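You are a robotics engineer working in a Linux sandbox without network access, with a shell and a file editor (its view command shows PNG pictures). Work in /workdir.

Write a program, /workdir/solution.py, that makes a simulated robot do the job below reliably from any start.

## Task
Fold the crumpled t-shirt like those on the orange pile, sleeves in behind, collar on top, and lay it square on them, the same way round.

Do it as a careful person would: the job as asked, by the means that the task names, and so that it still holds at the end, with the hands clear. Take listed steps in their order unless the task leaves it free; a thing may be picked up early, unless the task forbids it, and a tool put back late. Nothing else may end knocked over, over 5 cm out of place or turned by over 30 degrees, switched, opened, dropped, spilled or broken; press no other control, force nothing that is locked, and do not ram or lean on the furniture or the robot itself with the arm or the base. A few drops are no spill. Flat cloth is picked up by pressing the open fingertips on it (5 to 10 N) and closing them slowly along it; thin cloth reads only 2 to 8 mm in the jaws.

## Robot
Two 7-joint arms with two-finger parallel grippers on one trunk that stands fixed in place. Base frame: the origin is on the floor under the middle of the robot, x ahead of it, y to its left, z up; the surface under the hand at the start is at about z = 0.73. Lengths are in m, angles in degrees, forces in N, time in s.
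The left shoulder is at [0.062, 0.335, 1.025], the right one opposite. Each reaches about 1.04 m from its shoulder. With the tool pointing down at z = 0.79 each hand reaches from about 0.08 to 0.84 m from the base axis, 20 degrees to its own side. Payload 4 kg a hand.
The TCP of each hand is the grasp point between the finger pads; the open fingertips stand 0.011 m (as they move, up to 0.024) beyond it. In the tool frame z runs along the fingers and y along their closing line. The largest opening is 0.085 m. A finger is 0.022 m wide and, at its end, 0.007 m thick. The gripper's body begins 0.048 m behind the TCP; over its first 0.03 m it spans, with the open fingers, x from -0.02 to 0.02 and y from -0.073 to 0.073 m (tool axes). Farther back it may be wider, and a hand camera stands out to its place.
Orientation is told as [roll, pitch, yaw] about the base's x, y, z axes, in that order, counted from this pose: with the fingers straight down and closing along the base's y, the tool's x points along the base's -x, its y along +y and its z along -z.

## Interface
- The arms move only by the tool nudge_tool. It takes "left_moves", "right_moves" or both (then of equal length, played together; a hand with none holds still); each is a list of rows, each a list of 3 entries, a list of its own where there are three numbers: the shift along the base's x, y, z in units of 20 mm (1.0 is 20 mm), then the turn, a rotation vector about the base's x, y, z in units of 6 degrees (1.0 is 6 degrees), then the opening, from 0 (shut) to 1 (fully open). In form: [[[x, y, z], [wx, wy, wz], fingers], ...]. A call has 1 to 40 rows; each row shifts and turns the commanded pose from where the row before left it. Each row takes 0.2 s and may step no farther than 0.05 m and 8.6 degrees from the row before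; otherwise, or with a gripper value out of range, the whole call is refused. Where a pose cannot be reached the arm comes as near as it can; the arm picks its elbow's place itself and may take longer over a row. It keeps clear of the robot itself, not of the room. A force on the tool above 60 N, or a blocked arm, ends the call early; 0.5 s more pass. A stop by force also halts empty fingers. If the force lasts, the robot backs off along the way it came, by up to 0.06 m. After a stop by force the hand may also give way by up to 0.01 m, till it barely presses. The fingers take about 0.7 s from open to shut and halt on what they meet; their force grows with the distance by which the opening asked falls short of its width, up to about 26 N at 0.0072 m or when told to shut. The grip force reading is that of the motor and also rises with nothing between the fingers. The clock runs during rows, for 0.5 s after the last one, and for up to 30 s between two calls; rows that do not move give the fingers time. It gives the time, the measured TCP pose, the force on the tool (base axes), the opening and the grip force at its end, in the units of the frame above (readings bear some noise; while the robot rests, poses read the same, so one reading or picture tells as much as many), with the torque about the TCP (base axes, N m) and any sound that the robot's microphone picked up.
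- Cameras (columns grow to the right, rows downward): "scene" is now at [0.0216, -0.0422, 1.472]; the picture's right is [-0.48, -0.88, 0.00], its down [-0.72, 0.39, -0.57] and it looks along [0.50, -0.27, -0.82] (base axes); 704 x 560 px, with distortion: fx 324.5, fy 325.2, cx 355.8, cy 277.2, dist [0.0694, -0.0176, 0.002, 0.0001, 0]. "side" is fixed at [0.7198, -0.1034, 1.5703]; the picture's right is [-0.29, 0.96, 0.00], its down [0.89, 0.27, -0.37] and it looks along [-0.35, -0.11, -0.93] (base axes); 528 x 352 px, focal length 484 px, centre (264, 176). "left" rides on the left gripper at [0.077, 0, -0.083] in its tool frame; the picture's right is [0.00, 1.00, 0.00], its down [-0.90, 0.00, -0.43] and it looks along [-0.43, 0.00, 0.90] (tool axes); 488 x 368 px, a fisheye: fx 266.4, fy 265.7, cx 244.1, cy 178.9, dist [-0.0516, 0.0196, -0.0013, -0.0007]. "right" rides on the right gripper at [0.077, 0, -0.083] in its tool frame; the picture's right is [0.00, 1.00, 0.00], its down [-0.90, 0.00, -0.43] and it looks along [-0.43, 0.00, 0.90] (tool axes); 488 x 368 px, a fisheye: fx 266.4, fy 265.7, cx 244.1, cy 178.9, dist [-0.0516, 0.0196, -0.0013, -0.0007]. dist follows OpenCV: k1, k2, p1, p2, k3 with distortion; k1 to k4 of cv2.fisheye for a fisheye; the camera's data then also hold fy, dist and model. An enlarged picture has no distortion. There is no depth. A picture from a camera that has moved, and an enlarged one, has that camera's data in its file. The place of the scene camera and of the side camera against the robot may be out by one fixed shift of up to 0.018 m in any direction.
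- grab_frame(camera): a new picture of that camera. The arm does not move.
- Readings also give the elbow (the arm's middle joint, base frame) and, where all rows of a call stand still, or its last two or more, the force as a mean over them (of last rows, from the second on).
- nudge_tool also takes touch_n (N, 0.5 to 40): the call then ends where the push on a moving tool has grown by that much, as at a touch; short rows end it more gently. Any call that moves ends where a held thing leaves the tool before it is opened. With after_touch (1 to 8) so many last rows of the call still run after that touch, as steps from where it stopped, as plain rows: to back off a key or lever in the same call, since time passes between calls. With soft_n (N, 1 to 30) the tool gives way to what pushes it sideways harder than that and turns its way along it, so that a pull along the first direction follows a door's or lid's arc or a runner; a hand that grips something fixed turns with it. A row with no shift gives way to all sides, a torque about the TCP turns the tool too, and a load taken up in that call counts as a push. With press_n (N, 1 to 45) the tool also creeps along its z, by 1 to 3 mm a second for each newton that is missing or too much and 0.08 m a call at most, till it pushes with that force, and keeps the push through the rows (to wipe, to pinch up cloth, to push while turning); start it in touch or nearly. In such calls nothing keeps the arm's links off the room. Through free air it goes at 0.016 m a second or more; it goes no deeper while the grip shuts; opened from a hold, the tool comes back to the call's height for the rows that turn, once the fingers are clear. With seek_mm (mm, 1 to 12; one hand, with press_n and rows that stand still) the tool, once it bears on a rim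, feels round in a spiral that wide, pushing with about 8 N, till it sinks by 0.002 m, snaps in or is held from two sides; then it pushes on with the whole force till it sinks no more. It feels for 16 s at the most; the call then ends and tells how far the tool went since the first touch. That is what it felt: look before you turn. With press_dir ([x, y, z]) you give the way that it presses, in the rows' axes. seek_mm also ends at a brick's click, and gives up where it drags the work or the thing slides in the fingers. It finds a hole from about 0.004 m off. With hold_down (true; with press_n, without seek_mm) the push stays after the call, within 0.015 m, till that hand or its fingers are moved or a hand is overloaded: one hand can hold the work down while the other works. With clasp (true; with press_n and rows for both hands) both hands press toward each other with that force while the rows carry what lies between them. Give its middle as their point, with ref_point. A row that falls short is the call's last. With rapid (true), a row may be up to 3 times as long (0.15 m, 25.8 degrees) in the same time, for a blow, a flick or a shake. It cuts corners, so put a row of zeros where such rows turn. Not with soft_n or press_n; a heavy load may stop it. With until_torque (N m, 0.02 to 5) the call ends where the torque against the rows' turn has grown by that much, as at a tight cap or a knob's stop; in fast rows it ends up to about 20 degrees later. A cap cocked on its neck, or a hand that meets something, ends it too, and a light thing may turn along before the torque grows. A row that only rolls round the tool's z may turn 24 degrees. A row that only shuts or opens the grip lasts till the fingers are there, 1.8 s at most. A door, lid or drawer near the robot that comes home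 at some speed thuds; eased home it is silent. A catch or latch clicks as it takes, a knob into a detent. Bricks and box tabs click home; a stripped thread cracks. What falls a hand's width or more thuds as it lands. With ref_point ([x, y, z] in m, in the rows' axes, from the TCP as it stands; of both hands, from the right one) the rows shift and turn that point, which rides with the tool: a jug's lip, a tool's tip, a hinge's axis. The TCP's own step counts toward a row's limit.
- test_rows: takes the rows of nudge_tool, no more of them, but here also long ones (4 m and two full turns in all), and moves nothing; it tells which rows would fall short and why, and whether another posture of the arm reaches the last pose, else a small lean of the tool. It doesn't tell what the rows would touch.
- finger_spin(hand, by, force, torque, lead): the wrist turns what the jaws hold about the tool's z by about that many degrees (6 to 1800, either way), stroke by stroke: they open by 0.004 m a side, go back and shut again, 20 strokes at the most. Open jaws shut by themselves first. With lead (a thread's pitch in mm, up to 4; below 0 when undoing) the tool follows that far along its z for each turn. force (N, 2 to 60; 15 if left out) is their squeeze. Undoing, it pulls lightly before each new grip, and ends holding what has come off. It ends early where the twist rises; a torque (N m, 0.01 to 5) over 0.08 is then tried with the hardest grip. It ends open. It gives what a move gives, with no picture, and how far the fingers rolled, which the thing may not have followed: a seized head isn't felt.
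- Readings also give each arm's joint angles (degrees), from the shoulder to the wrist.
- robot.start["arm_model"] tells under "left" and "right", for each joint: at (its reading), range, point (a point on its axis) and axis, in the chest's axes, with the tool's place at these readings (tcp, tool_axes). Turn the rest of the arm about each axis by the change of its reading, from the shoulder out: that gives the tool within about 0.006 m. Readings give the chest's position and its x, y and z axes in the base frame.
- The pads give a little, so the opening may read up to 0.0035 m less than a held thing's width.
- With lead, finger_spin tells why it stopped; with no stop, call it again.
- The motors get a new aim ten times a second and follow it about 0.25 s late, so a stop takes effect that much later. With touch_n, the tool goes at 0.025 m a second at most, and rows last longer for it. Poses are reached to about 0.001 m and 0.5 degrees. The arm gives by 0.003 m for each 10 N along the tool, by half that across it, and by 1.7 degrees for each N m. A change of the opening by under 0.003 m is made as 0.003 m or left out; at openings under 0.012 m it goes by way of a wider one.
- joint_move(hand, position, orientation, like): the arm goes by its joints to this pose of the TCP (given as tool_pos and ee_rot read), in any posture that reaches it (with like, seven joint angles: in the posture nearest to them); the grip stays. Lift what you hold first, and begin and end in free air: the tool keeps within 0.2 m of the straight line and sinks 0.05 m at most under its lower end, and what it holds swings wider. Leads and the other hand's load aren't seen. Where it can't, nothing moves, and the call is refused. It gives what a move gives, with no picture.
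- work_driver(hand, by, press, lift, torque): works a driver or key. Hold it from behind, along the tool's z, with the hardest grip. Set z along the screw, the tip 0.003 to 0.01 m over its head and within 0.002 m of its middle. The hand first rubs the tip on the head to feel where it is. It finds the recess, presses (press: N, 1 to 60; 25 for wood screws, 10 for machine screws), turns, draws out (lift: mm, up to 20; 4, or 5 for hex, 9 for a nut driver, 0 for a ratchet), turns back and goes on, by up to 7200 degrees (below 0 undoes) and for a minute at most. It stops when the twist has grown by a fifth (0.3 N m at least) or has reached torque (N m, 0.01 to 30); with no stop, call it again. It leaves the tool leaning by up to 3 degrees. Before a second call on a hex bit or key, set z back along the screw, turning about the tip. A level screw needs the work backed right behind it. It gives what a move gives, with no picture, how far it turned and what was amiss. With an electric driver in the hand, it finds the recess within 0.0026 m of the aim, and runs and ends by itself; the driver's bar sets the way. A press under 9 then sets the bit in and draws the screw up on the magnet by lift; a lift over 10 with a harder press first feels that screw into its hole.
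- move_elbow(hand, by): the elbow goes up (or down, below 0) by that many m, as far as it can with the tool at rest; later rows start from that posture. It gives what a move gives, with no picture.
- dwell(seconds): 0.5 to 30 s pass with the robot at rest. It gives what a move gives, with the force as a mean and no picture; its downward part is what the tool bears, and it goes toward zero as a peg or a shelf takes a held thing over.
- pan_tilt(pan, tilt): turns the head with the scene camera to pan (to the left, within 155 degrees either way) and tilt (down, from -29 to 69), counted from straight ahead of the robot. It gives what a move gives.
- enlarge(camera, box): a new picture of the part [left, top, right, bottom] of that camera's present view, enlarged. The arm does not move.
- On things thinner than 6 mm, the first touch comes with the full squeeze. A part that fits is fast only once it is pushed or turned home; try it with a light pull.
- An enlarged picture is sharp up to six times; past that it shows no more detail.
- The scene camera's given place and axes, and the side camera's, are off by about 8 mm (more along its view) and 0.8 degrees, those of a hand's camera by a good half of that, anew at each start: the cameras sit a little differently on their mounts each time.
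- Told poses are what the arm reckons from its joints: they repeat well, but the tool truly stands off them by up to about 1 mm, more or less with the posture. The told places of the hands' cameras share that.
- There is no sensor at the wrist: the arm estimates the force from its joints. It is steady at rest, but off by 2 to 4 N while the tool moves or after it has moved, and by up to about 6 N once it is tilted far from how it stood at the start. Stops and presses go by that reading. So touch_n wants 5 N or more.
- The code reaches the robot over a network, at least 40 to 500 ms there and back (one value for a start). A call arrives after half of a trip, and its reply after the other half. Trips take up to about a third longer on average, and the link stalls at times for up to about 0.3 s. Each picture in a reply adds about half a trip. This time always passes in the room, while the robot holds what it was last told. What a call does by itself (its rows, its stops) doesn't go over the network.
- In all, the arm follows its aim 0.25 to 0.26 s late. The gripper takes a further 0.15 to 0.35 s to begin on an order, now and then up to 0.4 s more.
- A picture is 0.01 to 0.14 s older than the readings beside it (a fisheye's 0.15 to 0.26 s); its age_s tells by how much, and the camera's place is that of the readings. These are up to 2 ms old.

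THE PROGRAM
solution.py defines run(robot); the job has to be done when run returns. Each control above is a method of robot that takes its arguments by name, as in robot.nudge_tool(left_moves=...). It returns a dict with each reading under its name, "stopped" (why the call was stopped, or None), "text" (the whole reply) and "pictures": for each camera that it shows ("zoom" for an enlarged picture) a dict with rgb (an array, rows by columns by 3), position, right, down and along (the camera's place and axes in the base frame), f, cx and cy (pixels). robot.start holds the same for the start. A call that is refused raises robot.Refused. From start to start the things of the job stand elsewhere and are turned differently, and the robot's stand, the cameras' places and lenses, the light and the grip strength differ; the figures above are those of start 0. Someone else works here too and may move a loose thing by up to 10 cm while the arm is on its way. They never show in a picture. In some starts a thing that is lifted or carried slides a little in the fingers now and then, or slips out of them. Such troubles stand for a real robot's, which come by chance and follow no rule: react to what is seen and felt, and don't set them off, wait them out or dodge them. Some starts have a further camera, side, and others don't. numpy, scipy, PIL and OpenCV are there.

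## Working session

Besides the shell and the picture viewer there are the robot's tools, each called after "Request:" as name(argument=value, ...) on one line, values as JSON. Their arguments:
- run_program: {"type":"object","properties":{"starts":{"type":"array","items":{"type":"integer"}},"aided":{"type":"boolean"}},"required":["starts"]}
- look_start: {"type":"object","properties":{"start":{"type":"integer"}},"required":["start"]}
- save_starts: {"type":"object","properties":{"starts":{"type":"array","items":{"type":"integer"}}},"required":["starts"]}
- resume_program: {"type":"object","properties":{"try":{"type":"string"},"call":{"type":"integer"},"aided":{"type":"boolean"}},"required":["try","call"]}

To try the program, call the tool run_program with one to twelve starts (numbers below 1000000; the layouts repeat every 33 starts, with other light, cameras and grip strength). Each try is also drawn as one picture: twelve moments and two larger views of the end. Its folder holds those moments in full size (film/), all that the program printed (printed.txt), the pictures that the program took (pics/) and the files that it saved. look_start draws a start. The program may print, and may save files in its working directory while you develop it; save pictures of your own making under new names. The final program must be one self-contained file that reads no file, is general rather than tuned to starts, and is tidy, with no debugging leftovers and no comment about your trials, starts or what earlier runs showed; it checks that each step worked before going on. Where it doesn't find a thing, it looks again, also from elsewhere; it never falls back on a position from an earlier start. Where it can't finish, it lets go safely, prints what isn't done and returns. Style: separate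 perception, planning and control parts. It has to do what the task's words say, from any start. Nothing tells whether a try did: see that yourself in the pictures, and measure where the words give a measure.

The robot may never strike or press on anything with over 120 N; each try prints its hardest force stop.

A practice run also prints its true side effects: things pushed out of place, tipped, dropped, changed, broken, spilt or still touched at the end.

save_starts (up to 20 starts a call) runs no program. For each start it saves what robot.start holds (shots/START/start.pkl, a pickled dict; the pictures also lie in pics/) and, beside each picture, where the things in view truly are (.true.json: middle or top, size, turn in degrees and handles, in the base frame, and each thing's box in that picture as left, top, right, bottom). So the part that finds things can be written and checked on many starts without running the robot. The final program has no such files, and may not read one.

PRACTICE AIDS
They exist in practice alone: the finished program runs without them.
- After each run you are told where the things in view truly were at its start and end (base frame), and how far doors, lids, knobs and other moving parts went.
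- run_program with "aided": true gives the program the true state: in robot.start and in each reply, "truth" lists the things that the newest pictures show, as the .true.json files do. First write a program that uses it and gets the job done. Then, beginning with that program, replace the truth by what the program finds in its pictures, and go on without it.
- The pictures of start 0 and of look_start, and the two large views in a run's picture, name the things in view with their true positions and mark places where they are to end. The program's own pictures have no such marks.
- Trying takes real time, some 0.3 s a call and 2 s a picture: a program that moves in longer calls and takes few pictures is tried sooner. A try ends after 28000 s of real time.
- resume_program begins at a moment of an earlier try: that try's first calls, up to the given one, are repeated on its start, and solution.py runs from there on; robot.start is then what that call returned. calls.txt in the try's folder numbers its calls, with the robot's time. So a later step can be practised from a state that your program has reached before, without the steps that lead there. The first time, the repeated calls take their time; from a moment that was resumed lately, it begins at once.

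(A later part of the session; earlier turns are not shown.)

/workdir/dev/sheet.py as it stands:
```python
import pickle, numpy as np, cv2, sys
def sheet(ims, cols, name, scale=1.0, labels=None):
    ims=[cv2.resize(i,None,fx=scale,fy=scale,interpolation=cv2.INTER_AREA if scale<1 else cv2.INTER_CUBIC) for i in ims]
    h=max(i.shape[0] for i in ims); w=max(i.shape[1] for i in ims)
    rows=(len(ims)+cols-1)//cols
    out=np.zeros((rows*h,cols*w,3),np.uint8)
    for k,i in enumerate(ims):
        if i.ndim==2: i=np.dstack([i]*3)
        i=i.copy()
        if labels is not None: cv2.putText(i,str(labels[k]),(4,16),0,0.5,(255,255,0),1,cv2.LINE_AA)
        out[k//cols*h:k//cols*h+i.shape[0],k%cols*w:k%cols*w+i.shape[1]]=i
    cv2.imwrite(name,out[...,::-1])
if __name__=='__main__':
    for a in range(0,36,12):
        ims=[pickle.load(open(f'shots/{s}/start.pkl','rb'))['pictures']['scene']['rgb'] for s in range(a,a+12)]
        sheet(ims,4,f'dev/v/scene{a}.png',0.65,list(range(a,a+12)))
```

```bash
cd /workdir && cat dev/src/a_head.py dev/src/d_plan.py dev/src/e_control.py dev/e6.py dev/g_run.py dev/dbg.py
```

```text
from dataclasses import dataclass, replace
from enum import IntEnum
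from functools import cache, cached_property

import cv2
import numpy as np
from scipy import ndimage
from scipy.interpolate import CubicHermiteSpline
from scipy.optimize import least_squares, lsq_linear
from scipy.spatial.transform import Rotation

SIDE = {"left": 1, "right": -1}
HANDS = tuple(SIDE)
SHOULDER = {"left": np.array([0.062, 0.335, 1.025]), "right": np.array([0.062, -0.335, 1.025])}
TABLE_Z = 0.73          # nominal; the fingertips feel the true height at every pinch
TIP = 0.024             # the shut fingertips stand this far beyond the TCP
UPPER_ARM, FOREARM = 0.421, 0.314
WRIST = 0.31            # from the TCP back to the wrist's centre
WRIST_REACH = 0.705     # from the shoulder to the wrist, with the elbow still bent
JAW = 0.085             # largest opening
CAMERA_IN_TOOL = np.array([0.077, 0.0, -0.083])

# Half the outline of the flat shirt: u from the hem to the collar, v from its middle line to the side.
PATTERN = np.array([(0.0, 0.0), (0.0, 0.127), (0.197, 0.130), (0.187, 0.168), (0.252, 0.204), (0.292, 0.148),
                    (0.310, 0.104), (0.339, 0.043), (0.329, 0.02), (0.328, 0.0)])
HEM_CORNER, ARMPIT, CUFF_LOW, CUFF_HIGH, _, SHOULDER_SEAM, COLLAR_TIP = PATTERN[1:8]
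CUFF_MIDDLE = 0.4 * CUFF_LOW + 0.6 * CUFF_HIGH
CUFF_WIDTH = float(np.linalg.norm(CUFF_HIGH - CUFF_LOW))


def unit(degrees):
    return np.array([np.cos(np.radians(degrees)), np.sin(np.radians(degrees))])


def heading(vector):
    return float(np.degrees(np.arctan2(vector[1], vector[0])))


def wrap(degrees, period=360.0):
    return (degrees + period / 2) % period - period / 2


def length(vector):
    return float(np.linalg.norm(vector))


def cross(a, b):
    return a[..., 0] * b[..., 1] - a[..., 1] * b[..., 0]


def at_height(xy, z):
    return np.array([xy[0], xy[1], z])


@dataclass(frozen=True)
class Frame:
    """Plane coordinates: u runs along `angle`, v to the left of it."""
    origin: np.ndarray
    angle: float

    @property
    def axes(self):
        return np.array([unit(self.angle), unit(self.angle + 90)])

    def world(self, uv):
        return self.origin + np.asarray(uv, float) @ self.axes

    def local(self, xy):
        return (np.asarray(xy, float) - self.origin) @ self.axes.T


# ---------------------------------------------------------------- planning

@dataclass(frozen=True)
class Pose:
    """A hand's goal. `lean` points where the fingers point, and its length is their angle to the plumb line."""
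    position: np.ndarray
    yaw: float
    lean: np.ndarray
    opening: float

    @property
    def rotation(self):
        swing = Rotation.from_rotvec([self.lean[1], -self.lean[0], 0.0], degrees=True)
        return swing * Rotation.from_euler("z", self.yaw, degrees=True)

    @property
    def fingers(self):
        return self.rotation.apply([0.0, 0.0, -1.0])

    @property
    def tip(self):
        return self.position + TIP * self.fingers

    def toward(self, other, share):
        return Pose(self.position + (other.position - self.position) * share,
                    self.yaw + (other.yaw - self.yaw) * share,
                    self.lean + (other.lean - self.lean) * share, other.opening)

    def moved(self, shift):
        return replace(self, position=self.position + shift)


def easy_yaw(hand, xy):
    """The yaw that puts the last joint in the middle of its range."""
    return 180 + heading(np.asarray(xy[:2]) - SHOULDER[hand][:2])


def within_reach(hand, pose):
    """Whether the arm gets there with its elbow up and bent, and the wrist short of its stop."""
    line = pose.position - WRIST * pose.fingers - SHOULDER[hand]
    span = length(line)
    if span > WRIST_REACH:
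        return False
    dip = np.arccos(np.clip((FOREARM ** 2 + span ** 2 - UPPER_ARM ** 2) / (2 * FOREARM * span), -1, 1))
    rise = np.arcsin(line[2] / span) - dip
    forearm = np.r_[np.cos(rise) * unit(heading(line)), np.sin(rise)]
    return forearm @ pose.fingers > np.cos(np.radians(106))


def tip_pose(hand, tip, yaw, opening, lean=(0.0, 0.0), give=None):
    """The pose with the fingertips at `tip`, leaning further along `give` where the wrist is out of reach."""
    tip = np.asarray(tip, float)
    outward = tip[:2] - SHOULDER[hand][:2]
    give = outward / length(outward) if give is None else give * np.sign(give @ outward)
    for extra in range(0, 41, 2):
        pose = Pose(tip, yaw, np.asarray(lean, float) + extra * give, opening)
        pose = pose.moved(-TIP * pose.fingers)
        if within_reach(hand, pose):
            break
    return pose


def shifted(hand, pose, shift):
    """A pose with its fingertips shifted, leaning as far as it must to get there."""
    return tip_pose(hand, pose.tip + shift, pose.yaw, pose.opening, pose.lean)


def camera_pose(place, target, yaw):
    """The pose from which a hand's camera at `place` sees `target` in the part of its picture free of fingers."""
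    ray = np.asarray(target, float) - place
    slant = np.degrees(np.arctan2(length(ray[:2]), -ray[2])) * unit(heading(ray))
    pose = Pose(np.zeros(3), yaw, slant - 11 * unit(yaw), 1.0)
    return pose.moved(place - pose.rotation.apply(CAMERA_IN_TOOL * [-1, 1, -1]))


@dataclass(frozen=True)
class Spot:
    """Where and how a hand pinches cloth: the jaws close across `yaw`, so the hand can only give way along it."""
    xy: np.ndarray
    yaw: float
    lean: tuple = (0.0, 0.0)
    opening: float = 0.42
    z: float = TABLE_Z

    def pose(self, hand, above):
        return tip_pose(hand, at_height(self.xy, self.z + above), self.yaw, self.opening, self.lean, unit(self.yaw))


def nearest_yaw(hand, xy, yaw):
    """Of the two yaws with the same closing line, the one that twists the wrist less."""
    middle = easy_yaw(hand, xy)
    return middle + wrap(yaw - middle, 180)


def end_spot(garment, near):
    """A hold on the end of a garment that sticks out toward a place."""
    tip, inward = tip_near(garment, near)
    return Spot(tip + 0.018 * inward, nearest_yaw("right", tip, heading(inward) + 90))


def hanging_spot(layout, last_end):
    """Where to lift a shirt that isn't spread: best by the hem's corner on its wearer's right, else by any end."""
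    garment, frame = layout.garment, layout.frame
    side = -1 if sun_on(garment) is None else 1
    corners = [corner for merit, corner in hem_corners(garment) if merit > 2]
    halves = [half for half in (side, -side) if layout.half_shown(half) > 0.85]
    if layout.shows_hem(1) and layout.shows_hem(-1):
        point, hem, seam = frame.world(HEM_CORNER * [1, side]), -side * frame.axes[1], frame.axes[0]
    elif corners and last_end is None:
        point, (hem, seam) = corners[0].point, corners[0].edges
    elif halves:
        return end_spot(garment, frame.world(HEM_CORNER * [1, halves[0]]))
    else:
        return end_spot(garment, garment.farthest(garment.centre) if last_end is None else last_end)
    return Spot(point + 0.02 * seam + 0.013 * hem, nearest_yaw("right", point, heading(hem)))


def shoulder_hold(layout, side):
    """The outermost good hold on a shoulder that lies open, as (place, its u and v on the pattern); or None."""
    layout = layout.swung(side)
    for width in (0.14, 0.12, 0.1):
        edge = [(np.interp(v, PATTERN[7:3:-1, 1], PATTERN[7:3:-1, 0]), v) for v in (0.045, width, width + 0.015)]
        if layout.follows(edge, side, 0.016) > 0.9:
            uv = np.array([edge[1][0], side * width])
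            return layout.inside_edge(uv, np.array([-1.0, 0]), 0.012), uv - [0.03, 0]
    return None


def upper_holds(layout):
    """For each hand a hold on its shoulder; where only one half shows, the other hand takes the cuff. Or None."""
    holds = {hand: shoulder_hold(layout, side) for hand, side in SIDE.items()}
    if not any(holds[hand] and layout.half_shown(side) > 0.62 for hand, side in SIDE.items()):
        return None
    for hand, side in SIDE.items():
        if holds[hand] is None:
            far = layout.frame.world(HEM_CORNER * [1, -side])
            tip, inward = tip_near(layout.garment, layout.garment.farthest(far))
            if layout.shows_hem(-side) or length(tip - far) < 0.36 or side * layout.frame.local(tip)[1] < 0.05:
                return None
            holds[hand] = tip + 0.014 * inward, np.array([0.225, side * 0.175])
    return holds


def choose_site(pile, front, left_limit):
    """Where the hem's middle is to lie: on free table beside the pile, as near to the robot's middle as may be."""
    right_limit = max(pile.corner(along, across)[1] for along in (-1, 1) for across in (-1, 1))
    return Frame(np.array([max(0.35, front + 0.03), min(max(0.0, right_limit + 0.28), left_limit - 0.29)]), 0.0)


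def turned(point, axis, degrees):
    """A point turned about the plumb line through `axis`."""
    return axis + Rotation.from_euler("z", degrees, degrees=True).apply(point - axis)


def pair(frame, z, span, grips):
    """Both hands holding cloth, `span` apart on a frame's v axis. `grips` has each one's yaw and lean in the frame."""
    return {hand: tip_pose(hand, at_height(frame.world((0, SIDE[hand] * span / 2)), z), yaw + frame.angle, 0.0,
                           lean @ frame.axes) for hand, (yaw, lean) in grips.items()}


def laying(start, end, depth, z_end):
    """(place, height) stations that lay down cloth which hangs `depth` deep, drawing it from `start` to `end`."""
    return [(start + (end - start) * share, z_end + (TABLE_Z + depth - z_end) * height)
            for share, height in ((0.0, 1.1), (0.1, 0.93), (0.38, 0.62), (0.68, 0.27), (0.9, 0.06), (1.0, 0.0))]


def folding(spots, ends, z_end):
    """The arcs that carry pinched cloth over to `ends`, a little slack so that what lies flat stays put."""
    steps = []
    for turn in np.linspace(0, np.pi, 8)[1:]:
        steps.append({})
        for hand, spot in spots.items():
            chord = ends[hand] - spot.xy
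            z = TABLE_Z + 0.004 + (z_end - TABLE_Z - 0.004) * turn / np.pi + 0.35 * length(chord) * np.sin(turn)
            steps[-1][hand] = tip_pose(hand, at_height(spot.xy + chord * (1 - np.cos(turn)) / 2, z),
                                       spot.yaw, 0.0, spot.lean)
    return steps


def stacking(pile, span):
    """The way over the pile for hands that hold a packet by its fold: its collar comes down at the far edge first.
    Where the left hand can't reach that far, the packet is laid aslant and then swung round that hand."""
    grips = {"left": (105, (24, -30)), "right": (90, (0, -13))}
    pivot, depth = pile.frame.world((0.012 - pile.size[0] / 2, span / 2)), pile.size[0] - 0.005

    def step(slant, along, up):
        angle = pile.frame.angle + slant
        return pair(Frame(Frame(pivot, angle).world((along * depth, -span / 2)), angle), pile.top + up, span,
                    {hand: (yaw, Frame(0, slant).local(lean)) for hand, (yaw, lean) in grips.items()})

    slant = next((slant for slant in range(0, 35, 2) if within_reach("left", step(slant, 1, 0.17)["left"])), 35)
    stations = ((1, 0.22), (1, 0.17), (0.9, 0.14), (0.65, 0.11), (0.38, 0.065), (0.2, 0.035), (0, 0.022))
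    return [step(slant, *station) for station in stations] + [step(slant / 2, 0, 0.022), step(0, 0, 0.022)]


def corner_errors(frame, pile):
    """The corners of a packet of the pile's size, and how far each is from its place, in the pile's axes."""
    corners = pile.size / 2 * [[1, 1], [1, -1], [-1, 1], [-1, -1]]
    return corners, pile.frame.local(frame.world(corners)) - corners




# ---------------------------------------------------------------- control

READY = {"left": tip_pose("left", [0.36, 0.29, 0.97], 180, 1.0),
         "right": tip_pose("right", [0.44, -0.2, 0.97], 190, 1.0)}
PARKED = {"left": tip_pose("left", [0.27, 0.38, 0.93], 180, 1.0),
          "right": tip_pose("right", [0.28, -0.33, 0.93], 180, 1.0)}
CLEAR_Z = TABLE_Z + 0.14                # fingertips this high pass over the pile and all else on the table


class Setback(Exception):
    """A step did not turn out as it should."""


class Arms:
    """Moves the two hands and keeps their latest readings."""

    def __init__(self, robot):
        self.robot = robot
        self.reading = robot.start
        self.opening = {hand: self.gap(hand) / JAW if self.gap(hand) > 0.012 else 0.0 for hand in HANDS}

    def gap(self, hand):
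        return min(float(self.reading[f"{hand}_finger_gap"]), JAW)

    def force(self, hand):
        return np.array(self.reading[f"{hand}_wrist_force"], float)

    def pose(self, hand):
        position = np.array(self.reading[f"{hand}_tool_pos"], float)
        rotation = Rotation.from_euler("xyz", self.reading[f"{hand}_ee_rot"], degrees=True)
        fingers = rotation.apply([0.0, 0.0, -1.0])
        lean = np.degrees(np.arccos(np.clip(-fingers[2], -1, 1))) * unit(heading(fingers))
        swing = Pose(position, 0.0, lean, 0.0).rotation
        yaw, middle = (swing.inv() * rotation).as_euler("zyx", degrees=True)[0], easy_yaw(hand, position)
        return Pose(position, middle + wrap(yaw - middle), lean, self.opening[hand])

    def play(self, tracks, **options):
        """Runs through the poses, a row each. False if the robot stopped on the way."""
        rows = {}
        for hand, track in tracks.items():
            rows[hand] = [[((b.position - a.position) / 0.02).tolist(),
                           ((b.rotation * a.rotation.inv()).as_rotvec(degrees=True) / 6).tolist(),
                           float(b.opening)] for a, b in zip([self.pose(hand)] + track, track)]
        for first in range(0, max(map(len, rows.values())), 40):
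            moves = {f"{hand}_moves": rows[hand][first:first + 40] for hand in rows}
            try:
                self.reading = self.robot.nudge_tool(**moves, **options)
            except self.robot.Refused as refusal:
                raise Setback(f"a move was refused ({refusal})") from None
            for hand in rows:
                self.opening[hand] = moves[f"{hand}_moves"][-1][2]
            if self.reading["stopped"]:
                return False
        return True

    def follow(self, steps, stride=0.045):
        """Moves hands together through steps that give a pose for each. True if they got to the last one."""
        tracks = {hand: [self.pose(hand)] for hand in steps[0]}
        for step, row in zip(steps, np.broadcast_to(stride, len(steps))):
            legs = {hand: (tracks[hand][-1], step[hand]) for hand in tracks}
            count = max(max(length(b.position - a.position) / row,
                            np.hypot(b.yaw - a.yaw, length(b.lean - a.lean)) / 7.8) for a, b in legs.values())
            count = max(1, int(np.ceil(count)))
            for hand, (a, b) in legs.items():
                tracks[hand] += [a.toward(b, (i + 1) / count) for i in range(count)]
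        finished = self.play({hand: track[1:] for hand, track in tracks.items()})
        return finished and all(length(self.pose(hand).position - pose.position) < 0.015
                                for hand, pose in steps[-1].items())

    def holding(self, hand):
        return self.opening[hand] == 0 and self.gap(hand) > 0.0012

    def swing_to(self, hand, pose, swivel=0.0):
        """Goes to a pose in free air by the joints, which undoes the drift of the elbow and the twist of the wrist.
        The elbow ends up, turned inward by `swivel`."""
        azimuth, sign = easy_yaw(hand, pose.position) - 180, -SIDE[hand]
        joints = [sign * azimuth + 0.7 * swivel, 25, swivel, 90, -0.4 * swivel, 65,
                  sign * (pose.yaw - azimuth - 180) + 0.4 * swivel]
        try:
            self.reading = self.robot.joint_move(hand=hand, position=pose.position.tolist(), like=joints,
                                                 orientation=pose.rotation.as_euler("xyz", degrees=True).tolist())
        except self.robot.Refused:
            return False
        return not self.reading["stopped"]

    def go(self, poses):
        """Takes empty hands through free air; where the straight way fails, by way of their ready posture."""
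        if self.follow([poses]):
            return
        for hand, pose in poses.items():
            if length(self.pose(hand).position - pose.position) > 0.01:
                self.rise([hand])
                if not (self.swing_to(hand, READY[hand]) and self.follow([{hand: pose}])):
                    raise Setback(f"the {hand} hand cannot get to {pose.position.round(2)}")

    def aim_camera(self, pose):
        """Takes the right hand to a pose for a look. By the pile, its elbow has to keep in from the wall."""
        self.rise(["right"])
        if not self.swing_to("right", pose, np.interp(pose.position[1], [-0.3, -0.15], [25, 8])):
            self.go({"right": pose})
        if self.opening["right"] < 1:
            self.follow([{"right": pose}])

    def rise(self, hands):
        """Lifts low fingertips straight up, clear of what is on the table."""
        lifts = {hand: CLEAR_Z - self.pose(hand).tip[2] for hand in hands}
        poses = {hand: shifted(hand, self.pose(hand), [0, 0, lift]) for hand, lift in lifts.items() if lift > 0.01}
        if poses:
            self.follow([poses])

    def park(self, hands=HANDS):
        """Takes hands out of the way of the work and of the head's view."""
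        self.rise(HANDS)
        for hand in hands:
            if hand == "left":
                self.go({hand: PARKED[hand]})
            if hand == "right" or abs(self.reading["left_joint angles"][2]) > 40:
                self.swing_to(hand, PARKED[hand])

    def grip_rows(self, hand, openings):
        """Rows that only work the fingers. A tiny shift keeps each from waiting for them."""
        pose = self.pose(hand)
        return [replace(pose, opening=opening).moved([0.0001 * (k % 2), 0, 0])
                for k, opening in enumerate(openings, 1)]

    def touch(self, spots):
        """Brings the fingertips down onto the cloth."""
        self.go({hand: spot.pose(hand, 0.075) for hand, spot in spots.items()})
        self.follow([{hand: spot.pose(hand, above) for hand, spot in spots.items()} for above in (0.025, 0.005)],
                    stride=[0.04, 0.012])
        if any(length(self.pose(hand).tip[:2] - spot.xy) > 0.006 for hand, spot in spots.items()):
            raise Setback("a hand did not get to the cloth")

    def slide(self, spots, ends):
        """Presses the fingertips on the cloth and draws it along the table."""
        self.touch(spots)
        poses = {hand: self.pose(hand) for hand in spots}
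        shares = np.r_[0, 0, 0, np.linspace(0.05, 1, 10), 1]
        self.play({hand: [pose.moved(at_height((ends[hand] - spots[hand].xy) * share, 0)) for share in shares]
                   for hand, pose in poses.items()}, press_n=5)

    def spin(self, spot, end, by):
        """Presses the right fingertips on the cloth and turns it on the table, taking it to `end`."""
        self.touch({"right": spot})
        pose, shares = self.pose("right"), np.r_[0, 0, 0, 0, np.linspace(0, 1, 4 + int(abs(by) / 7)), 1]
        self.play({"right": [replace(pose, yaw=pose.yaw + by * share).moved(at_height((end - spot.xy) * share, 0))
                             for share in shares]}, press_n=4.5)

    def pinch(self, spots):
        """Presses the open fingertips on the cloth and closes them along it."""
        self.touch(spots)
        shares = np.array([1, 1, 0.72, 0.45, 0, 0, 0, 0])
        self.play({hand: self.grip_rows(hand, spot.opening * shares) for hand, spot in spots.items()}, press_n=6)
        self.check_hold(spots)

    def check_hold(self, hands):
        for hand in hands:
            if not self.holding(hand):
                raise Setback(f"the {hand} hand holds no cloth")

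    def grasp(self, hand, pose):
        """Closes the fingers on cloth that hangs free. True if they hold some."""
        self.follow([{hand: pose.moved(-0.06 * pose.fingers)}, {hand: pose}], stride=[0.04, 0.02])
        self.play({hand: self.grip_rows(hand, [0.6, 0.3, 0, 0, 0, 0, 0])})
        return self.holding(hand)

    def carry(self, steps, stride=0.04):
        """Moves hands that hold cloth."""
        arrived = self.follow(steps, stride)
        self.check_hold(steps[0])
        if not arrived:
            raise Setback(f"a carry was cut short ({self.reading['stopped'] or 'out of reach'})")

    def release(self, hands, onward=(0.0, 0.0), opening=0.38):
        """Opens the fingers a little, and leaves along `onward` so that the pinched edge falls flat."""
        tracks = {hand: self.grip_rows(hand, [opening] * 4) for hand in hands}
        for hand, track in tracks.items():
            track += [shifted(hand, track[-1], at_height(share * np.asarray(onward), rise))
                      for share, rise in ((0.5, 0.012), (1, 0.035), (1, 0.07))]
        self.follow([dict(zip(tracks, poses)) for poses in zip(*tracks.values())])


class Eyes:
    """Takes pictures, bringing the head or a hand to where it has to."""

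    def __init__(self, arms):
        self.arms, self.robot = arms, arms.robot
        self.mounts = {}

    def view(self, camera, close_on=None):
        """A camera's present view, enlarged round some points if they are given."""
        mount = self.mounts.get(camera, np.zeros(6))
        view = View(self.robot.grab_frame(camera=camera)["pictures"][camera], mount)
        if close_on is None:
            return view
        return View(self.robot.enlarge(camera=camera, box=view.box_round(close_on))["pictures"]["zoom"], mount)

    def whole_table(self, pan):
        self.arms.reading = self.robot.pan_tilt(pan=pan, tilt=52)
        return Plan(self.view("scene"), (0.6, 0.0), 0.75, TABLE_Z + 0.015, 0.002)

    def from_above(self, centre, reach, z):
        """A sharp plan of a level square, as the right hand sees it from straight above."""
        place = at_height(centre - 0.035 * unit(easy_yaw("right", centre) - 180), z + 0.16 + 1.1 * reach)
        self.arms.aim_camera(camera_pose(place, at_height(centre, z), 180.0))
        corners = [at_height(centre + reach * np.array([a, b]), z) for a in (-1, 1) for b in (-1, 1)]
        return Plan(self.view("right", corners), centre, reach, z, reach / 260)

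    def sun_from(self, guess, offset, yaw):
        """The sun of a print that is about at `guess`, as the right hand sees it from aside; or None."""
        self.arms.aim_camera(camera_pose(guess + at_height(offset, 0.3), guess, yaw))
        suns = [sun for sun in map(sun_on, garments(Plan(self.view("right"), guess, 0.15, guess[2]))) if sun]
        return min(suns, key=lambda sun: length(sun.centre - guess[:2]), default=None)

    def calibrate(self, guess):
        """Views a print's sun from several sides, to learn how the right camera sits. Gives the sun's place."""
        stands = ((-0.05, 0.15), 190), ((-0.05, 0.09), 255), ((-0.04, 0.02), 125), ((-0.03, 0.0), 180)
        suns = [sun for sun in (self.sun_from(guess, *stand) for stand in stands) if sun]
        if len(suns) < 3:
            raise Setback("the pile's print is not in sight")
        sightings = [(sun.plan.view.picture, sun.plan.view.project(sun.ray[1])) for sun in suns]
        place, mount, misfit = locate_and_calibrate(sightings, guess)
        if misfit > 1.5:
            raise Setback("the views of the pile disagree")
        self.mounts["right"] = mount
        return place

    def printed_garment(self, near, z):
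        """The garment or pile near a place that shows a print, from straight above."""
        for _ in range(2):
            found = [patch for patch in garments(self.from_above(near, 0.15, z)) if collar_heading(patch) is not None]
            if not found:
                raise Setback("no print shows on the pile")
            garment = min(found, key=lambda patch: length(patch.centre - near))
            if length(garment.centre - near) < 0.035:
                break
            near = garment.centre
        return garment

    def height_of_print(self, garment):
        """The height of a garment's print, from a second view."""
        first = sun_on(garment)
        second = self.sun_from(first.ray[1], (-0.05, 0.15), 190)
        if second is None:
            raise Setback("no print shows on the pile")
        return crossing([first.ray, second.ray])[2]
def trace(name):
    f=getattr(Job,name)
    def g(self,*a,**k):
        n=NS[0]; extra=''
        if name in('fold_hem','turn_round','stack'):
            p=packet_of(a[0],0 if name=='fold_hem' else self.facing,0.74); extra=f'{p.frame.angle:.0f} {(p.size*1000).round().astype(int)} b{p.bulge*1000:.0f}'
        print(f"{name.split('_')[-1]} o{n} t={self.arms.reading['time_s']:.0f} {extra}",flush=True); return f(self,*a,**k)
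    setattr(Job,name,g)
for n in ('spread_diagonal','spread_by_shoulders','draw_by_hem','fold_side','fold_hem','turn_round','stack'): trace(n)
_gr=Arms.grasp
def gr(self,*a):
    ok=_gr(self,*a)
    if not ok: print('   missed')
    return ok
Arms.grasp=gr
def hung(self):
    A=self.arms; print('   gaps',A.gap('left'),A.gap('right')); side(A,A.pose('left').tip+[0,-0.06,-0.09],0.15)
Job.hung=hung
def inspect(self):
    P=self.pile; A=self.arms; f0=print_frame(P.garment)
    try:
        for tag in ('laid','final'):
            g=self.eyes.printed_garment(P.frame.origin,P.top+0.015); f=print_frame(g); e=f0.local(f.origin); a=wrap(f.angle-f0.angle)
            print(f"{tag} o{NS[0]} off {(e*1000).round().astype(int)} {a:.1f} over {P.distance(g.points).max()*1000:.0f}")
            if tag=='laid':
                c=f.world((0.015,0)); A.spin(Spot(c,180,opening=1.0,z=P.top+0.008),c+f0.world((0.006,0))-f.origin,-a)
    except Setback as e: print(f'final o{NS[0]}',e)
Job.inspect=inspect
MOST_STEPS=16


def run(robot):
    job = Job(robot)
    done = job.work()
    job.leave()
    print("The shirt lies folded on the pile." if done else "Not done: the shirt does not lie folded on the pile.")


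import pickle, time
T0=[time.time()]
def grid(plan,marks=()):
    im=plan.rgb.copy(); H,W=im.shape[:2]
    for k in range(-30,30):
        v=k*0.05; r,c=np.round(plan.cells([v,v])).astype(int)
        if 0<=r<H: cv2.putText(im,f'{v:.2f}',(2,r+4),0,0.4,(255,255,0),1); im[r,40::10]=(255,255,255)
        if 0<=c<W: cv2.putText(im,f'{v:.2f}',(c-16,12),0,0.4,(255,255,0),1); im[16::10,c]=(255,255,255)
    for m in marks:
        r,c=plan.cells(m[:2]); cv2.circle(im,(int(c),int(r)),3,(0,255,0),-1)
    return im
NS=[0]
def save(plan,name='',marks=(),**extra):
    NS[0]+=1; n=f'o_{NS[0]:02d}{name}'
    cv2.imwrite(n+'.png',grid(plan,marks)[...,::-1])
    pickle.dump(dict(picture=plan.view.picture,position=plan.view.position,axes=plan.view.axes,centre=plan.world(np.array(plan.rgb.shape[:2])/2),reach=plan.rgb.shape[0]*plan.cell/2,z=plan.z,cell=plan.cell,plane=plan.plane,**extra),open(n+'.pkl','wb'))
def show(A,tag,hands=HANDS):
    r=A.reading
    print(f"[{tag}] t={r['time_s']} real={time.time()-T0[0]:.0f} {r['stopped'] or ''}",*[f"| {h[0]} {np.round(A.pose(h).tip,3).tolist()} gap {r[h+'_finger_gap']}" for h in hands])
def truth(r,say=True):
    for t in r.get('truth',[]):
        if 'crumpled' in t['name']:
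            if say: print('   truth',t['own_corners'],t['neck'],'top',t['top_z'],'open',t['lies_open'])
            return t
Z=np.zeros(2)
def side(A,p,r=0.14,cam='scene'):
    v=View(A.robot.grab_frame(camera=cam)['pictures'][cam])
    A.robot.enlarge(camera=cam,box=v.box_round([np.array(p)+[a,b,c] for a in(-r,r) for b in (-r,r) for c in (-r/2,r/2)]))
_square=Eyes.from_above
def square(self,*a,**k):
    p=_square(self,*a,**k); save(p,'sq'); return p
Eyes.from_above=square
_wt=Eyes.whole_table
def wt(self,*a,**k):
    p=_wt(self,*a,**k); save(p,'scene'); return p
Eyes.whole_table=wt
_sw=Arms.swing_to
def sw(self,hand,pose,*a):
    ok=_sw(self,hand,pose,*a)
    with open('log.txt','a') as f: f.write(f"{self.reading['time_s']} swing {hand} {ok} L {q(self,'left')} R {q(self)}\n")
    if not ok: print('   swing',hand,ok,self.reading['time_s'],(self.reading['stopped'] or '')[:90])
    return ok
Arms.swing_to=sw
def cheat(J,c=None):
    c=c or max([t['centre'] for t in J.arms.robot.start['truth'] if 'folded' in t['name']],key=lambda c:c[2])
    J.pile=Packet(None,Frame(np.array(c[:2]),0.0),np.array([0.166,0.159]),0.786); J.site=choose_site(J.pile,c[0]-0.355,c[1]+0.725)

_lt=lowest_tip
def lowest_tip(plan):
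    r=_lt(plan); save(plan,'hang',[] if r is None else [p[[2,0]] for p in r]); return r
def pk(tag,p):
    print(f'   {tag} at {p.frame.origin.round(3)} ang {p.frame.angle:.1f} size {p.size.round(3)} bulge {p.bulge:.3f}'); return p
def q(A,hand='right'):
    r=A.reading; return f"{np.round(r[hand+'_tool_pos'],2).tolist()} yaw {A.pose(hand).yaw:.0f} q {np.round(r[hand+'_joint angles']).astype(int).tolist()} el {np.round(r[hand+'_elbow'],2).tolist()}"
_play=Arms.play
def play(self,tracks,**o):
    ok=_play(self,tracks,**o); r=self.reading
    miss={h:round(length(self.pose(h).position-t[-1].position),3) for h,t in tracks.items()}
    with open('log.txt','a') as f: f.write(f"{r['time_s']} {o} {miss} L {q(self,'left')} gap {r['left_finger_gap']} F {r['left_wrist_force']} R {q(self)} gap {r['right_finger_gap']} F {r['right_wrist_force']} {r['stopped'] or ''}\n")
    if not ok: print('   STOP',r['time_s'],r['stopped'][:100])
    elif max(miss.values())>0.015: print('   short',r['time_s'],miss)
    return ok
Arms.play=play
```

Request:
run_program(starts=[191,171,189,184,179,173,167,183])

```text
start 191: the program ran to its end; ended at 346 s after 138 calls; force stops 0; side effects: none; picture: runs/042_start191/film.png
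truly, at the start (base frame, m): crumpled t-shirt middle [0.704, -0.289, 0.75], its own corners (two of the hem, then the upper outer ends) [[0.786, -0.369, 0.732], [0.674, -0.322, 0.731], [0.688, -0.224, 0.731], [0.783, -0.277, 0.737]], the middle of its top edge [0.735, -0.324, 0.742], 26% lying open; folded orange t-shirt middle [0.71, -0.536, 0.78], turned -90.0 degrees; red peg middle [0.62, 0.187, 0.774], turned -90.0 degrees; folded orange t-shirt middle [0.715, -0.532, 0.76], turned -89.0 degrees; folded orange t-shirt middle [0.708, -0.54, 0.74], turned -91.0 degrees; red peg middle [0.66, 0.187, 0.774], turned -90.0 degrees; red peg middle [0.7, 0.187, 0.774], turned -90.0 degrees
truly, at the end (base frame, m): crumpled t-shirt middle [0.699, -0.533, 0.801], its own corners (two of the hem, then the upper outer ends) [[0.771, -0.452, 0.793], [0.778, -0.613, 0.791], [0.752, -0.548, 0.796], [0.715, -0.544, 0.803]], the middle of its top edge [0.783, -0.511, 0.792], 32% lying open; red peg middle [0.62, 0.187, 0.774], turned -90.0 degrees
diagonal o5 t=70 
shoulders o9 t=122 
hem o10 t=156 
side o11 t=176 
side o12 t=203 
hem o13 t=230 2 [351 154] b7
round o14 t=265 0 [178 155] b2
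stack o15 t=286 -182 [177 156] b2
   gaps 0.006 0.0036
laid o17 off [ 0 11] 5.9 over 25
final o18 off [4 5] 3.3 over 20
The shirt lies folded on the pile.

start 171: the program ran to its end; ended at 360 s after 139 calls; force stops 0; side effects: none; picture: runs/042_start171/film.png
truly, at the start (base frame, m): crumpled t-shirt middle [0.654, -0.254, 0.75], its own corners (two of the hem, then the upper outer ends) [[0.74, -0.329, 0.732], [0.625, -0.289, 0.731], [0.634, -0.19, 0.731], [0.732, -0.238, 0.737]], the middle of its top edge [0.687, -0.287, 0.742], 26% lying open; red peg middle [0.57, 0.187, 0.774], turned -90.0 degrees; folded orange t-shirt middle [0.66, -0.536, 0.78], turned -90.0 degrees; folded orange t-shirt middle [0.666, -0.531, 0.76], turned -89.0 degrees; red peg middle [0.61, 0.187, 0.774], turned -90.0 degrees; folded orange t-shirt middle [0.658, -0.54, 0.74], turned -91.0 degrees; red peg middle [0.65, 0.187, 0.774], turned -90.0 degrees
truly, at the end (base frame, m): crumpled t-shirt middle [0.644, -0.535, 0.803], its own corners (two of the hem, then the upper outer ends) [[0.727, -0.484, 0.798], [0.727, -0.598, 0.801], [0.686, -0.54, 0.798], [0.649, -0.559, 0.8]], the middle of its top edge [0.729, -0.517, 0.794], 29% lying open; red peg middle [0.57, 0.187, 0.774], turned -90.0 degrees; safety goggles middle [0.15, 0.73, 0.757], turned -80.0 degrees; red peg middle [0.61, 0.187, 0.774], turned -90.0 degrees
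diagonal o5 t=70 
shoulders o9 t=129 
hem o10 t=170 
side o11 t=189 
side o12 t=216 
hem o13 t=247 2 [352 155] b8
round o14 t=278 0 [176 157] b3
stack o15 t=298 -180 [175 158] b2
   gaps 0.005 0.0059
laid o17 off [-4  5] 6.4 over 15
final o18 off [-1  3] 3.5 over 13
The shirt lies folded on the pile.

start 189: the program ran to its end; ended at 362 s after 147 calls; force stops 0; side effects: none; picture: runs/042_start189/film.png
truly, at the start (base frame, m): crumpled t-shirt middle [0.523, -0.087, 0.75], its own corners (two of the hem, then the upper outer ends) [[0.571, -0.191, 0.732], [0.483, -0.107, 0.731], [0.531, -0.021, 0.731], [0.601, -0.105, 0.737]], the middle of its top edge [0.539, -0.131, 0.742], 26% lying open; folded orange t-shirt middle [0.56, -0.336, 0.78], turned -90.0 degrees; folded orange t-shirt middle [0.566, -0.331, 0.76], turned -89.0 degrees; folded orange t-shirt middle [0.558, -0.34, 0.74], turned -91.0 degrees; red peg middle [0.51, 0.387, 0.774], turned -90.0 degrees; red peg middle [0.55, 0.387, 0.774], turned -90.0 degrees; red peg middle [0.47, 0.387, 0.774], turned -90.0 degrees; red peg middle [0.59, 0.387, 0.774], turned -90.0 degrees; red peg middle [0.63, 0.387, 0.774], turned -90.0 degrees; red peg middle [0.67, 0.387, 0.774], turned -90.0 degrees
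truly, at the end (base frame, m): crumpled t-shirt middle [0.545, -0.338, 0.803], its own corners (two of the hem, then the upper outer ends) [[0.629, -0.299, 0.797], [0.616, -0.407, 0.799], [0.574, -0.369, 0.797], [0.573, -0.312, 0.804]], the middle of its top edge [0.63, -0.345, 0.8], 28% lying open; red peg middle [0.47, 0.387, 0.774], turned -90.0 degrees; red peg middle [0.51, 0.387, 0.774], turned -90.0 degrees; folded orange t-shirt middle [0.56, -0.336, 0.78], turned -90.0 degrees; red peg middle [0.55, 0.387, 0.774], turned -90.0 degrees; folded orange t-shirt middle [0.566, -0.331, 0.76], turned -89.0 degrees; folded orange t-shirt middle [0.558, -0.34, 0.74], turned -91.0 degrees; red peg middle [0.59, 0.387, 0.774], turned -90.0 degrees; red peg middle [0.63, 0.387, 0.774], turned -90.0 degrees; red peg middle [0.67, 0.387, 0.774], turned -90.0 degrees
diagonal o5 t=68 
   missed
shoulders o12 t=155 
hem o13 t=187 
side o14 t=206 
side o15 t=232 
hem o16 t=257 2 [347 145] b7
round o17 t=285 2 [168 147] b3
stack o18 t=307 -178 [169 148] b2
   gaps 0.0055 0.0068
laid o20 off [  6 -10] 6.9 over 21
final o21 off [-2 -2] 2.2 over 18
The shirt lies folded on the pile.

start 184: the program ran to its end; ended at 348 s after 138 calls; force stops 0; side effects: none; picture: runs/042_start184/film.png
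truly, at the start (base frame, m): crumpled t-shirt middle [0.591, -0.086, 0.75], its own corners (two of the hem, then the upper outer ends) [[0.665, -0.173, 0.732], [0.557, -0.116, 0.731], [0.58, -0.02, 0.731], [0.67, -0.081, 0.737]], the middle of its top edge [0.618, -0.123, 0.742], 27% lying open; folded orange t-shirt middle [0.61, -0.336, 0.78], turned -90.0 degrees; folded orange t-shirt middle [0.616, -0.331, 0.76], turned -89.0 degrees; folded orange t-shirt middle [0.608, -0.34, 0.74], turned -91.0 degrees
truly, at the end (base frame, m): crumpled t-shirt middle [0.597, -0.341, 0.803], its own corners (two of the hem, then the upper outer ends) [[0.675, -0.297, 0.798], [0.665, -0.433, 0.769], [0.636, -0.372, 0.797], [0.614, -0.337, 0.809]], the middle of its top edge [0.678, -0.316, 0.797], 30% lying open; red peg middle [0.52, 0.387, 0.774], turned -90.0 degrees; red peg middle [0.56, 0.387, 0.774], turned -90.0 degrees; folded orange t-shirt middle [0.61, -0.336, 0.78], turned -90.0 degrees; red peg middle [0.6, 0.387, 0.774], turned -90.0 degrees; folded orange t-shirt middle [0.616, -0.331, 0.76], turned -89.0 degrees; folded orange t-shirt middle [0.608, -0.34, 0.74], turned -91.0 degrees; red peg middle [0.64, 0.387, 0.774], turned -90.0 degrees; red peg middle [0.68, 0.387, 0.774], turned -90.0 degrees
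diagonal o5 t=71 
shoulders o9 t=124 
hem o10 t=158 
side o11 t=177 
side o12 t=202 
hem o13 t=234 2 [350 148] b7
round o14 t=266 4 [174 153] b5
stack o15 t=289 -179 [177 154] b2
   gaps 0.0068 0.0052
laid o17 off [1 6] 8.1 over 26
final o18 off [1 2] 4.8 over 26
The shirt lies folded on the pile.

start 179: the program ran to its end; ended at 389 s after 175 calls; force stops 0; side effects: none; picture: runs/042_start179/film.png
truly, at the start (base frame, m): crumpled t-shirt middle [0.634, -0.18, 0.75], its own corners (two of the hem, then the upper outer ends) [[0.714, -0.262, 0.732], [0.603, -0.213, 0.731], [0.619, -0.115, 0.731], [0.713, -0.17, 0.737]], the middle of its top edge [0.664, -0.216, 0.742], 26% lying open; folded orange t-shirt middle [0.71, -0.436, 0.78], turned -90.0 degrees; folded orange t-shirt middle [0.715, -0.432, 0.76], turned -89.0 degrees; folded orange t-shirt middle [0.708, -0.44, 0.74], turned -91.0 degrees; red peg middle [0.62, 0.287, 0.774], turned -90.0 degrees; red peg middle [0.66, 0.287, 0.774], turned -90.0 degrees; red peg middle [0.7, 0.287, 0.774], turned -90.0 degrees
truly, at the end (base frame, m): crumpled t-shirt middle [0.699, -0.439, 0.803], its own corners (two of the hem, then the upper outer ends) [[0.775, -0.397, 0.798], [0.769, -0.513, 0.792], [0.74, -0.425, 0.797], [0.717, -0.459, 0.804]], the middle of its top edge [0.783, -0.443, 0.792], 29% lying open; red peg middle [0.62, 0.287, 0.774], turned -90.0 degrees; red peg middle [0.66, 0.287, 0.774], turned -90.0 degrees
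diagonal o5 t=64 
   missed
   missed
Trying again, as the left hand misses the shirt's lowest tip.
diagonal o13 t=141 
shoulders o17 t=188 
hem o18 t=220 
side o19 t=235 
side o20 t=260 
hem o21 t=284 1 [348 150] b7
round o22 t=310 2 [171 154] b3
stack o23 t=330 -180 [171 155] b2
   gaps 0.005 0.0059
laid o25 off [ 7 -9] 1.9 over 22
final o26 off [ 5 -7] 2.3 over 20
The shirt lies folded on the pile.

start 173: the program ran to its end; ended at 359 s after 145 calls; force stops 0; side effects: none; picture: runs/042_start173/film.png
truly, at the start (base frame, m): crumpled t-shirt middle [0.571, -0.248, 0.75], its own corners (two of the hem, then the upper outer ends) [[0.612, -0.355, 0.732], [0.529, -0.265, 0.731], [0.583, -0.182, 0.731], [0.647, -0.27, 0.737]], the middle of its top edge [0.584, -0.293, 0.742], 26% lying open; folded orange t-shirt middle [0.56, -0.536, 0.78], turned -90.0 degrees; folded orange t-shirt middle [0.565, -0.532, 0.76], turned -89.0 degrees; folded orange t-shirt middle [0.558, -0.54, 0.74], turned -91.0 degrees; red peg middle [0.47, 0.187, 0.774], turned -90.0 degrees; red peg middle [0.51, 0.187, 0.774], turned -90.0 degrees; red peg middle [0.55, 0.187, 0.774], turned -90.0 degrees; red peg middle [0.59, 0.187, 0.774], turned -90.0 degrees; red peg middle [0.63, 0.187, 0.774], turned -90.0 degrees
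truly, at the end (base frame, m): crumpled t-shirt middle [0.556, -0.539, 0.8], its own corners (two of the hem, then the upper outer ends) [[0.606, -0.454, 0.782], [0.613, -0.629, 0.775], [0.591, -0.542, 0.798], [0.624, -0.487, 0.791]], the middle of its top edge [0.642, -0.56, 0.792], 36% lying open; red peg middle [0.47, 0.187, 0.774], turned -90.0 degrees; red peg middle [0.51, 0.187, 0.774], turned -90.0 degrees; red peg middle [0.55, 0.187, 0.774], turned -90.0 degrees; folded orange t-shirt middle [0.56, -0.536, 0.78], turned -90.0 degrees; folded orange t-shirt middle [0.565, -0.532, 0.76], turned -89.0 degrees; folded orange t-shirt middle [0.558, -0.54, 0.74], turned -91.0 degrees; red peg middle [0.59, 0.187, 0.774], turned -90.0 degrees; red peg middle [0.63, 0.187, 0.774], turned -90.0 degrees
diagonal o7 t=77 
shoulders o11 t=132 
hem o12 t=167 
side o13 t=186 
side o14 t=214 
hem o15 t=241 2 [365 161] b5
round o16 t=272 2 [184 165] b3
stack o17 t=292 -174 [178 166] b1
   gaps 0.0024 0.004
laid o19 off [ 10 -17] 0.3 over 36
final o20 off [ 11 -15] -0.8 over 36
The shirt lies folded on the pile.

start 167: the program ran to its end; ended at 374 s after 138 calls; force stops 0; side effects: none; picture: runs/042_start167/film.png
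truly, at the start (base frame, m): crumpled t-shirt middle [0.513, -0.11, 0.75], its own corners (two of the hem, then the upper outer ends) [[0.577, -0.205, 0.732], [0.477, -0.136, 0.731], [0.511, -0.043, 0.731], [0.593, -0.115, 0.737]], the middle of its top edge [0.536, -0.151, 0.742], 26% lying open; folded orange t-shirt middle [0.56, -0.386, 0.78], turned -90.0 degrees; folded orange t-shirt middle [0.565, -0.382, 0.76], turned -89.0 degrees; folded orange t-shirt middle [0.558, -0.39, 0.74], turned -91.0 degrees; red peg middle [0.47, 0.337, 0.774], turned -90.0 degrees; red peg middle [0.51, 0.337, 0.774], turned -90.0 degrees
truly, at the end (base frame, m): crumpled t-shirt middle [0.553, -0.387, 0.802], its own corners (two of the hem, then the upper outer ends) [[0.626, -0.311, 0.799], [0.607, -0.474, 0.772], [0.589, -0.399, 0.795], [0.573, -0.386, 0.804]], the middle of its top edge [0.637, -0.389, 0.792], 34% lying open; red peg middle [0.47, 0.337, 0.774], turned -90.0 degrees; red peg middle [0.51, 0.337, 0.774], turned -90.0 degrees; red peg middle [0.55, 0.337, 0.774], turned -90.0 degrees; folded orange t-shirt middle [0.56, -0.386, 0.78], turned -90.0 degrees; folded orange t-shirt middle [0.565, -0.382, 0.76], turned -89.0 degrees; folded orange t-shirt middle [0.558, -0.39, 0.74], turned -91.0 degrees; red peg middle [0.59, 0.337, 0.774], turned -90.0 degrees; red peg middle [0.63, 0.337, 0.774], turned -90.0 degrees; red peg middle [0.67, 0.337, 0.774], turned -90.0 degrees
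diagonal o5 t=74 
shoulders o9 t=139 
hem o10 t=174 
side o11 t=193 
side o12 t=223 
hem o13 t=254 0 [347 152] b10
round o14 t=287 2 [171 162] b4
stack o15 t=310 -180 [171 164] b3
   gaps 0.0041 0.0035
laid o17 off [ 15 -13] 4.6 over 25
final o18 off [11 -5] 3.6 over 26
The shirt lies folded on the pile.

start 183: the program ran to its end; ended at 404 s after 174 calls; force stops 0; side effects: none; picture: runs/042_start183/film.png
truly, at the start (base frame, m): crumpled t-shirt middle [0.599, -0.108, 0.75], its own corners (two of the hem, then the upper outer ends) [[0.633, -0.218, 0.732], [0.556, -0.123, 0.731], [0.616, -0.044, 0.731], [0.674, -0.136, 0.737]], the middle of its top edge [0.609, -0.154, 0.742], 26% lying open; folded orange t-shirt middle [0.66, -0.386, 0.78], turned -90.0 degrees; folded orange t-shirt middle [0.666, -0.381, 0.76], turned -89.0 degrees; red peg middle [0.57, 0.337, 0.774], turned -90.0 degrees; folded orange t-shirt middle [0.658, -0.39, 0.74], turned -91.0 degrees; red peg middle [0.61, 0.337, 0.774], turned -90.0 degrees; red peg middle [0.65, 0.337, 0.774], turned -90.0 degrees
truly, at the end (base frame, m): crumpled t-shirt middle [0.644, -0.385, 0.803], its own corners (two of the hem, then the upper outer ends) [[0.707, -0.337, 0.796], [0.701, -0.458, 0.792], [0.682, -0.385, 0.795], [0.669, -0.401, 0.802]], the middle of its top edge [0.734, -0.387, 0.792], 30% lying open; red peg middle [0.57, 0.337, 0.774], turned -90.0 degrees; red peg middle [0.61, 0.337, 0.774], turned -90.0 degrees; red peg middle [0.65, 0.337, 0.774], turned -90.0 degrees; folded orange t-shirt middle [0.66, -0.386, 0.78], turned -90.0 degrees; folded orange t-shirt middle [0.666, -0.381, 0.76], turned -89.0 degrees; folded orange t-shirt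 middle [0.658, -0.39, 0.74], turned -91.0 degrees
diagonal o5 t=65 
   missed
   missed
Trying again, as the left hand misses the shirt's lowest tip.
diagonal o13 t=139 
shoulders o17 t=198 
hem o18 t=231 
side o19 t=247 
side o20 t=272 
hem o21 t=305 -1 [346 149] b4
round o22 t=332 -4 [168 151] b3
stack o23 t=351 -178 [169 153] b2
   gaps 0.0044 0.0065
laid o25 off [ 13 -13] -4.1 over 20
final o26 off [ 5 -5] 0.4 over 18
The shirt lies folded on the pile.
```

```bash
cd /workdir && python3 dev/end.py 042 235 8 stack,hung,laid,final
```

```text
(no output)
```

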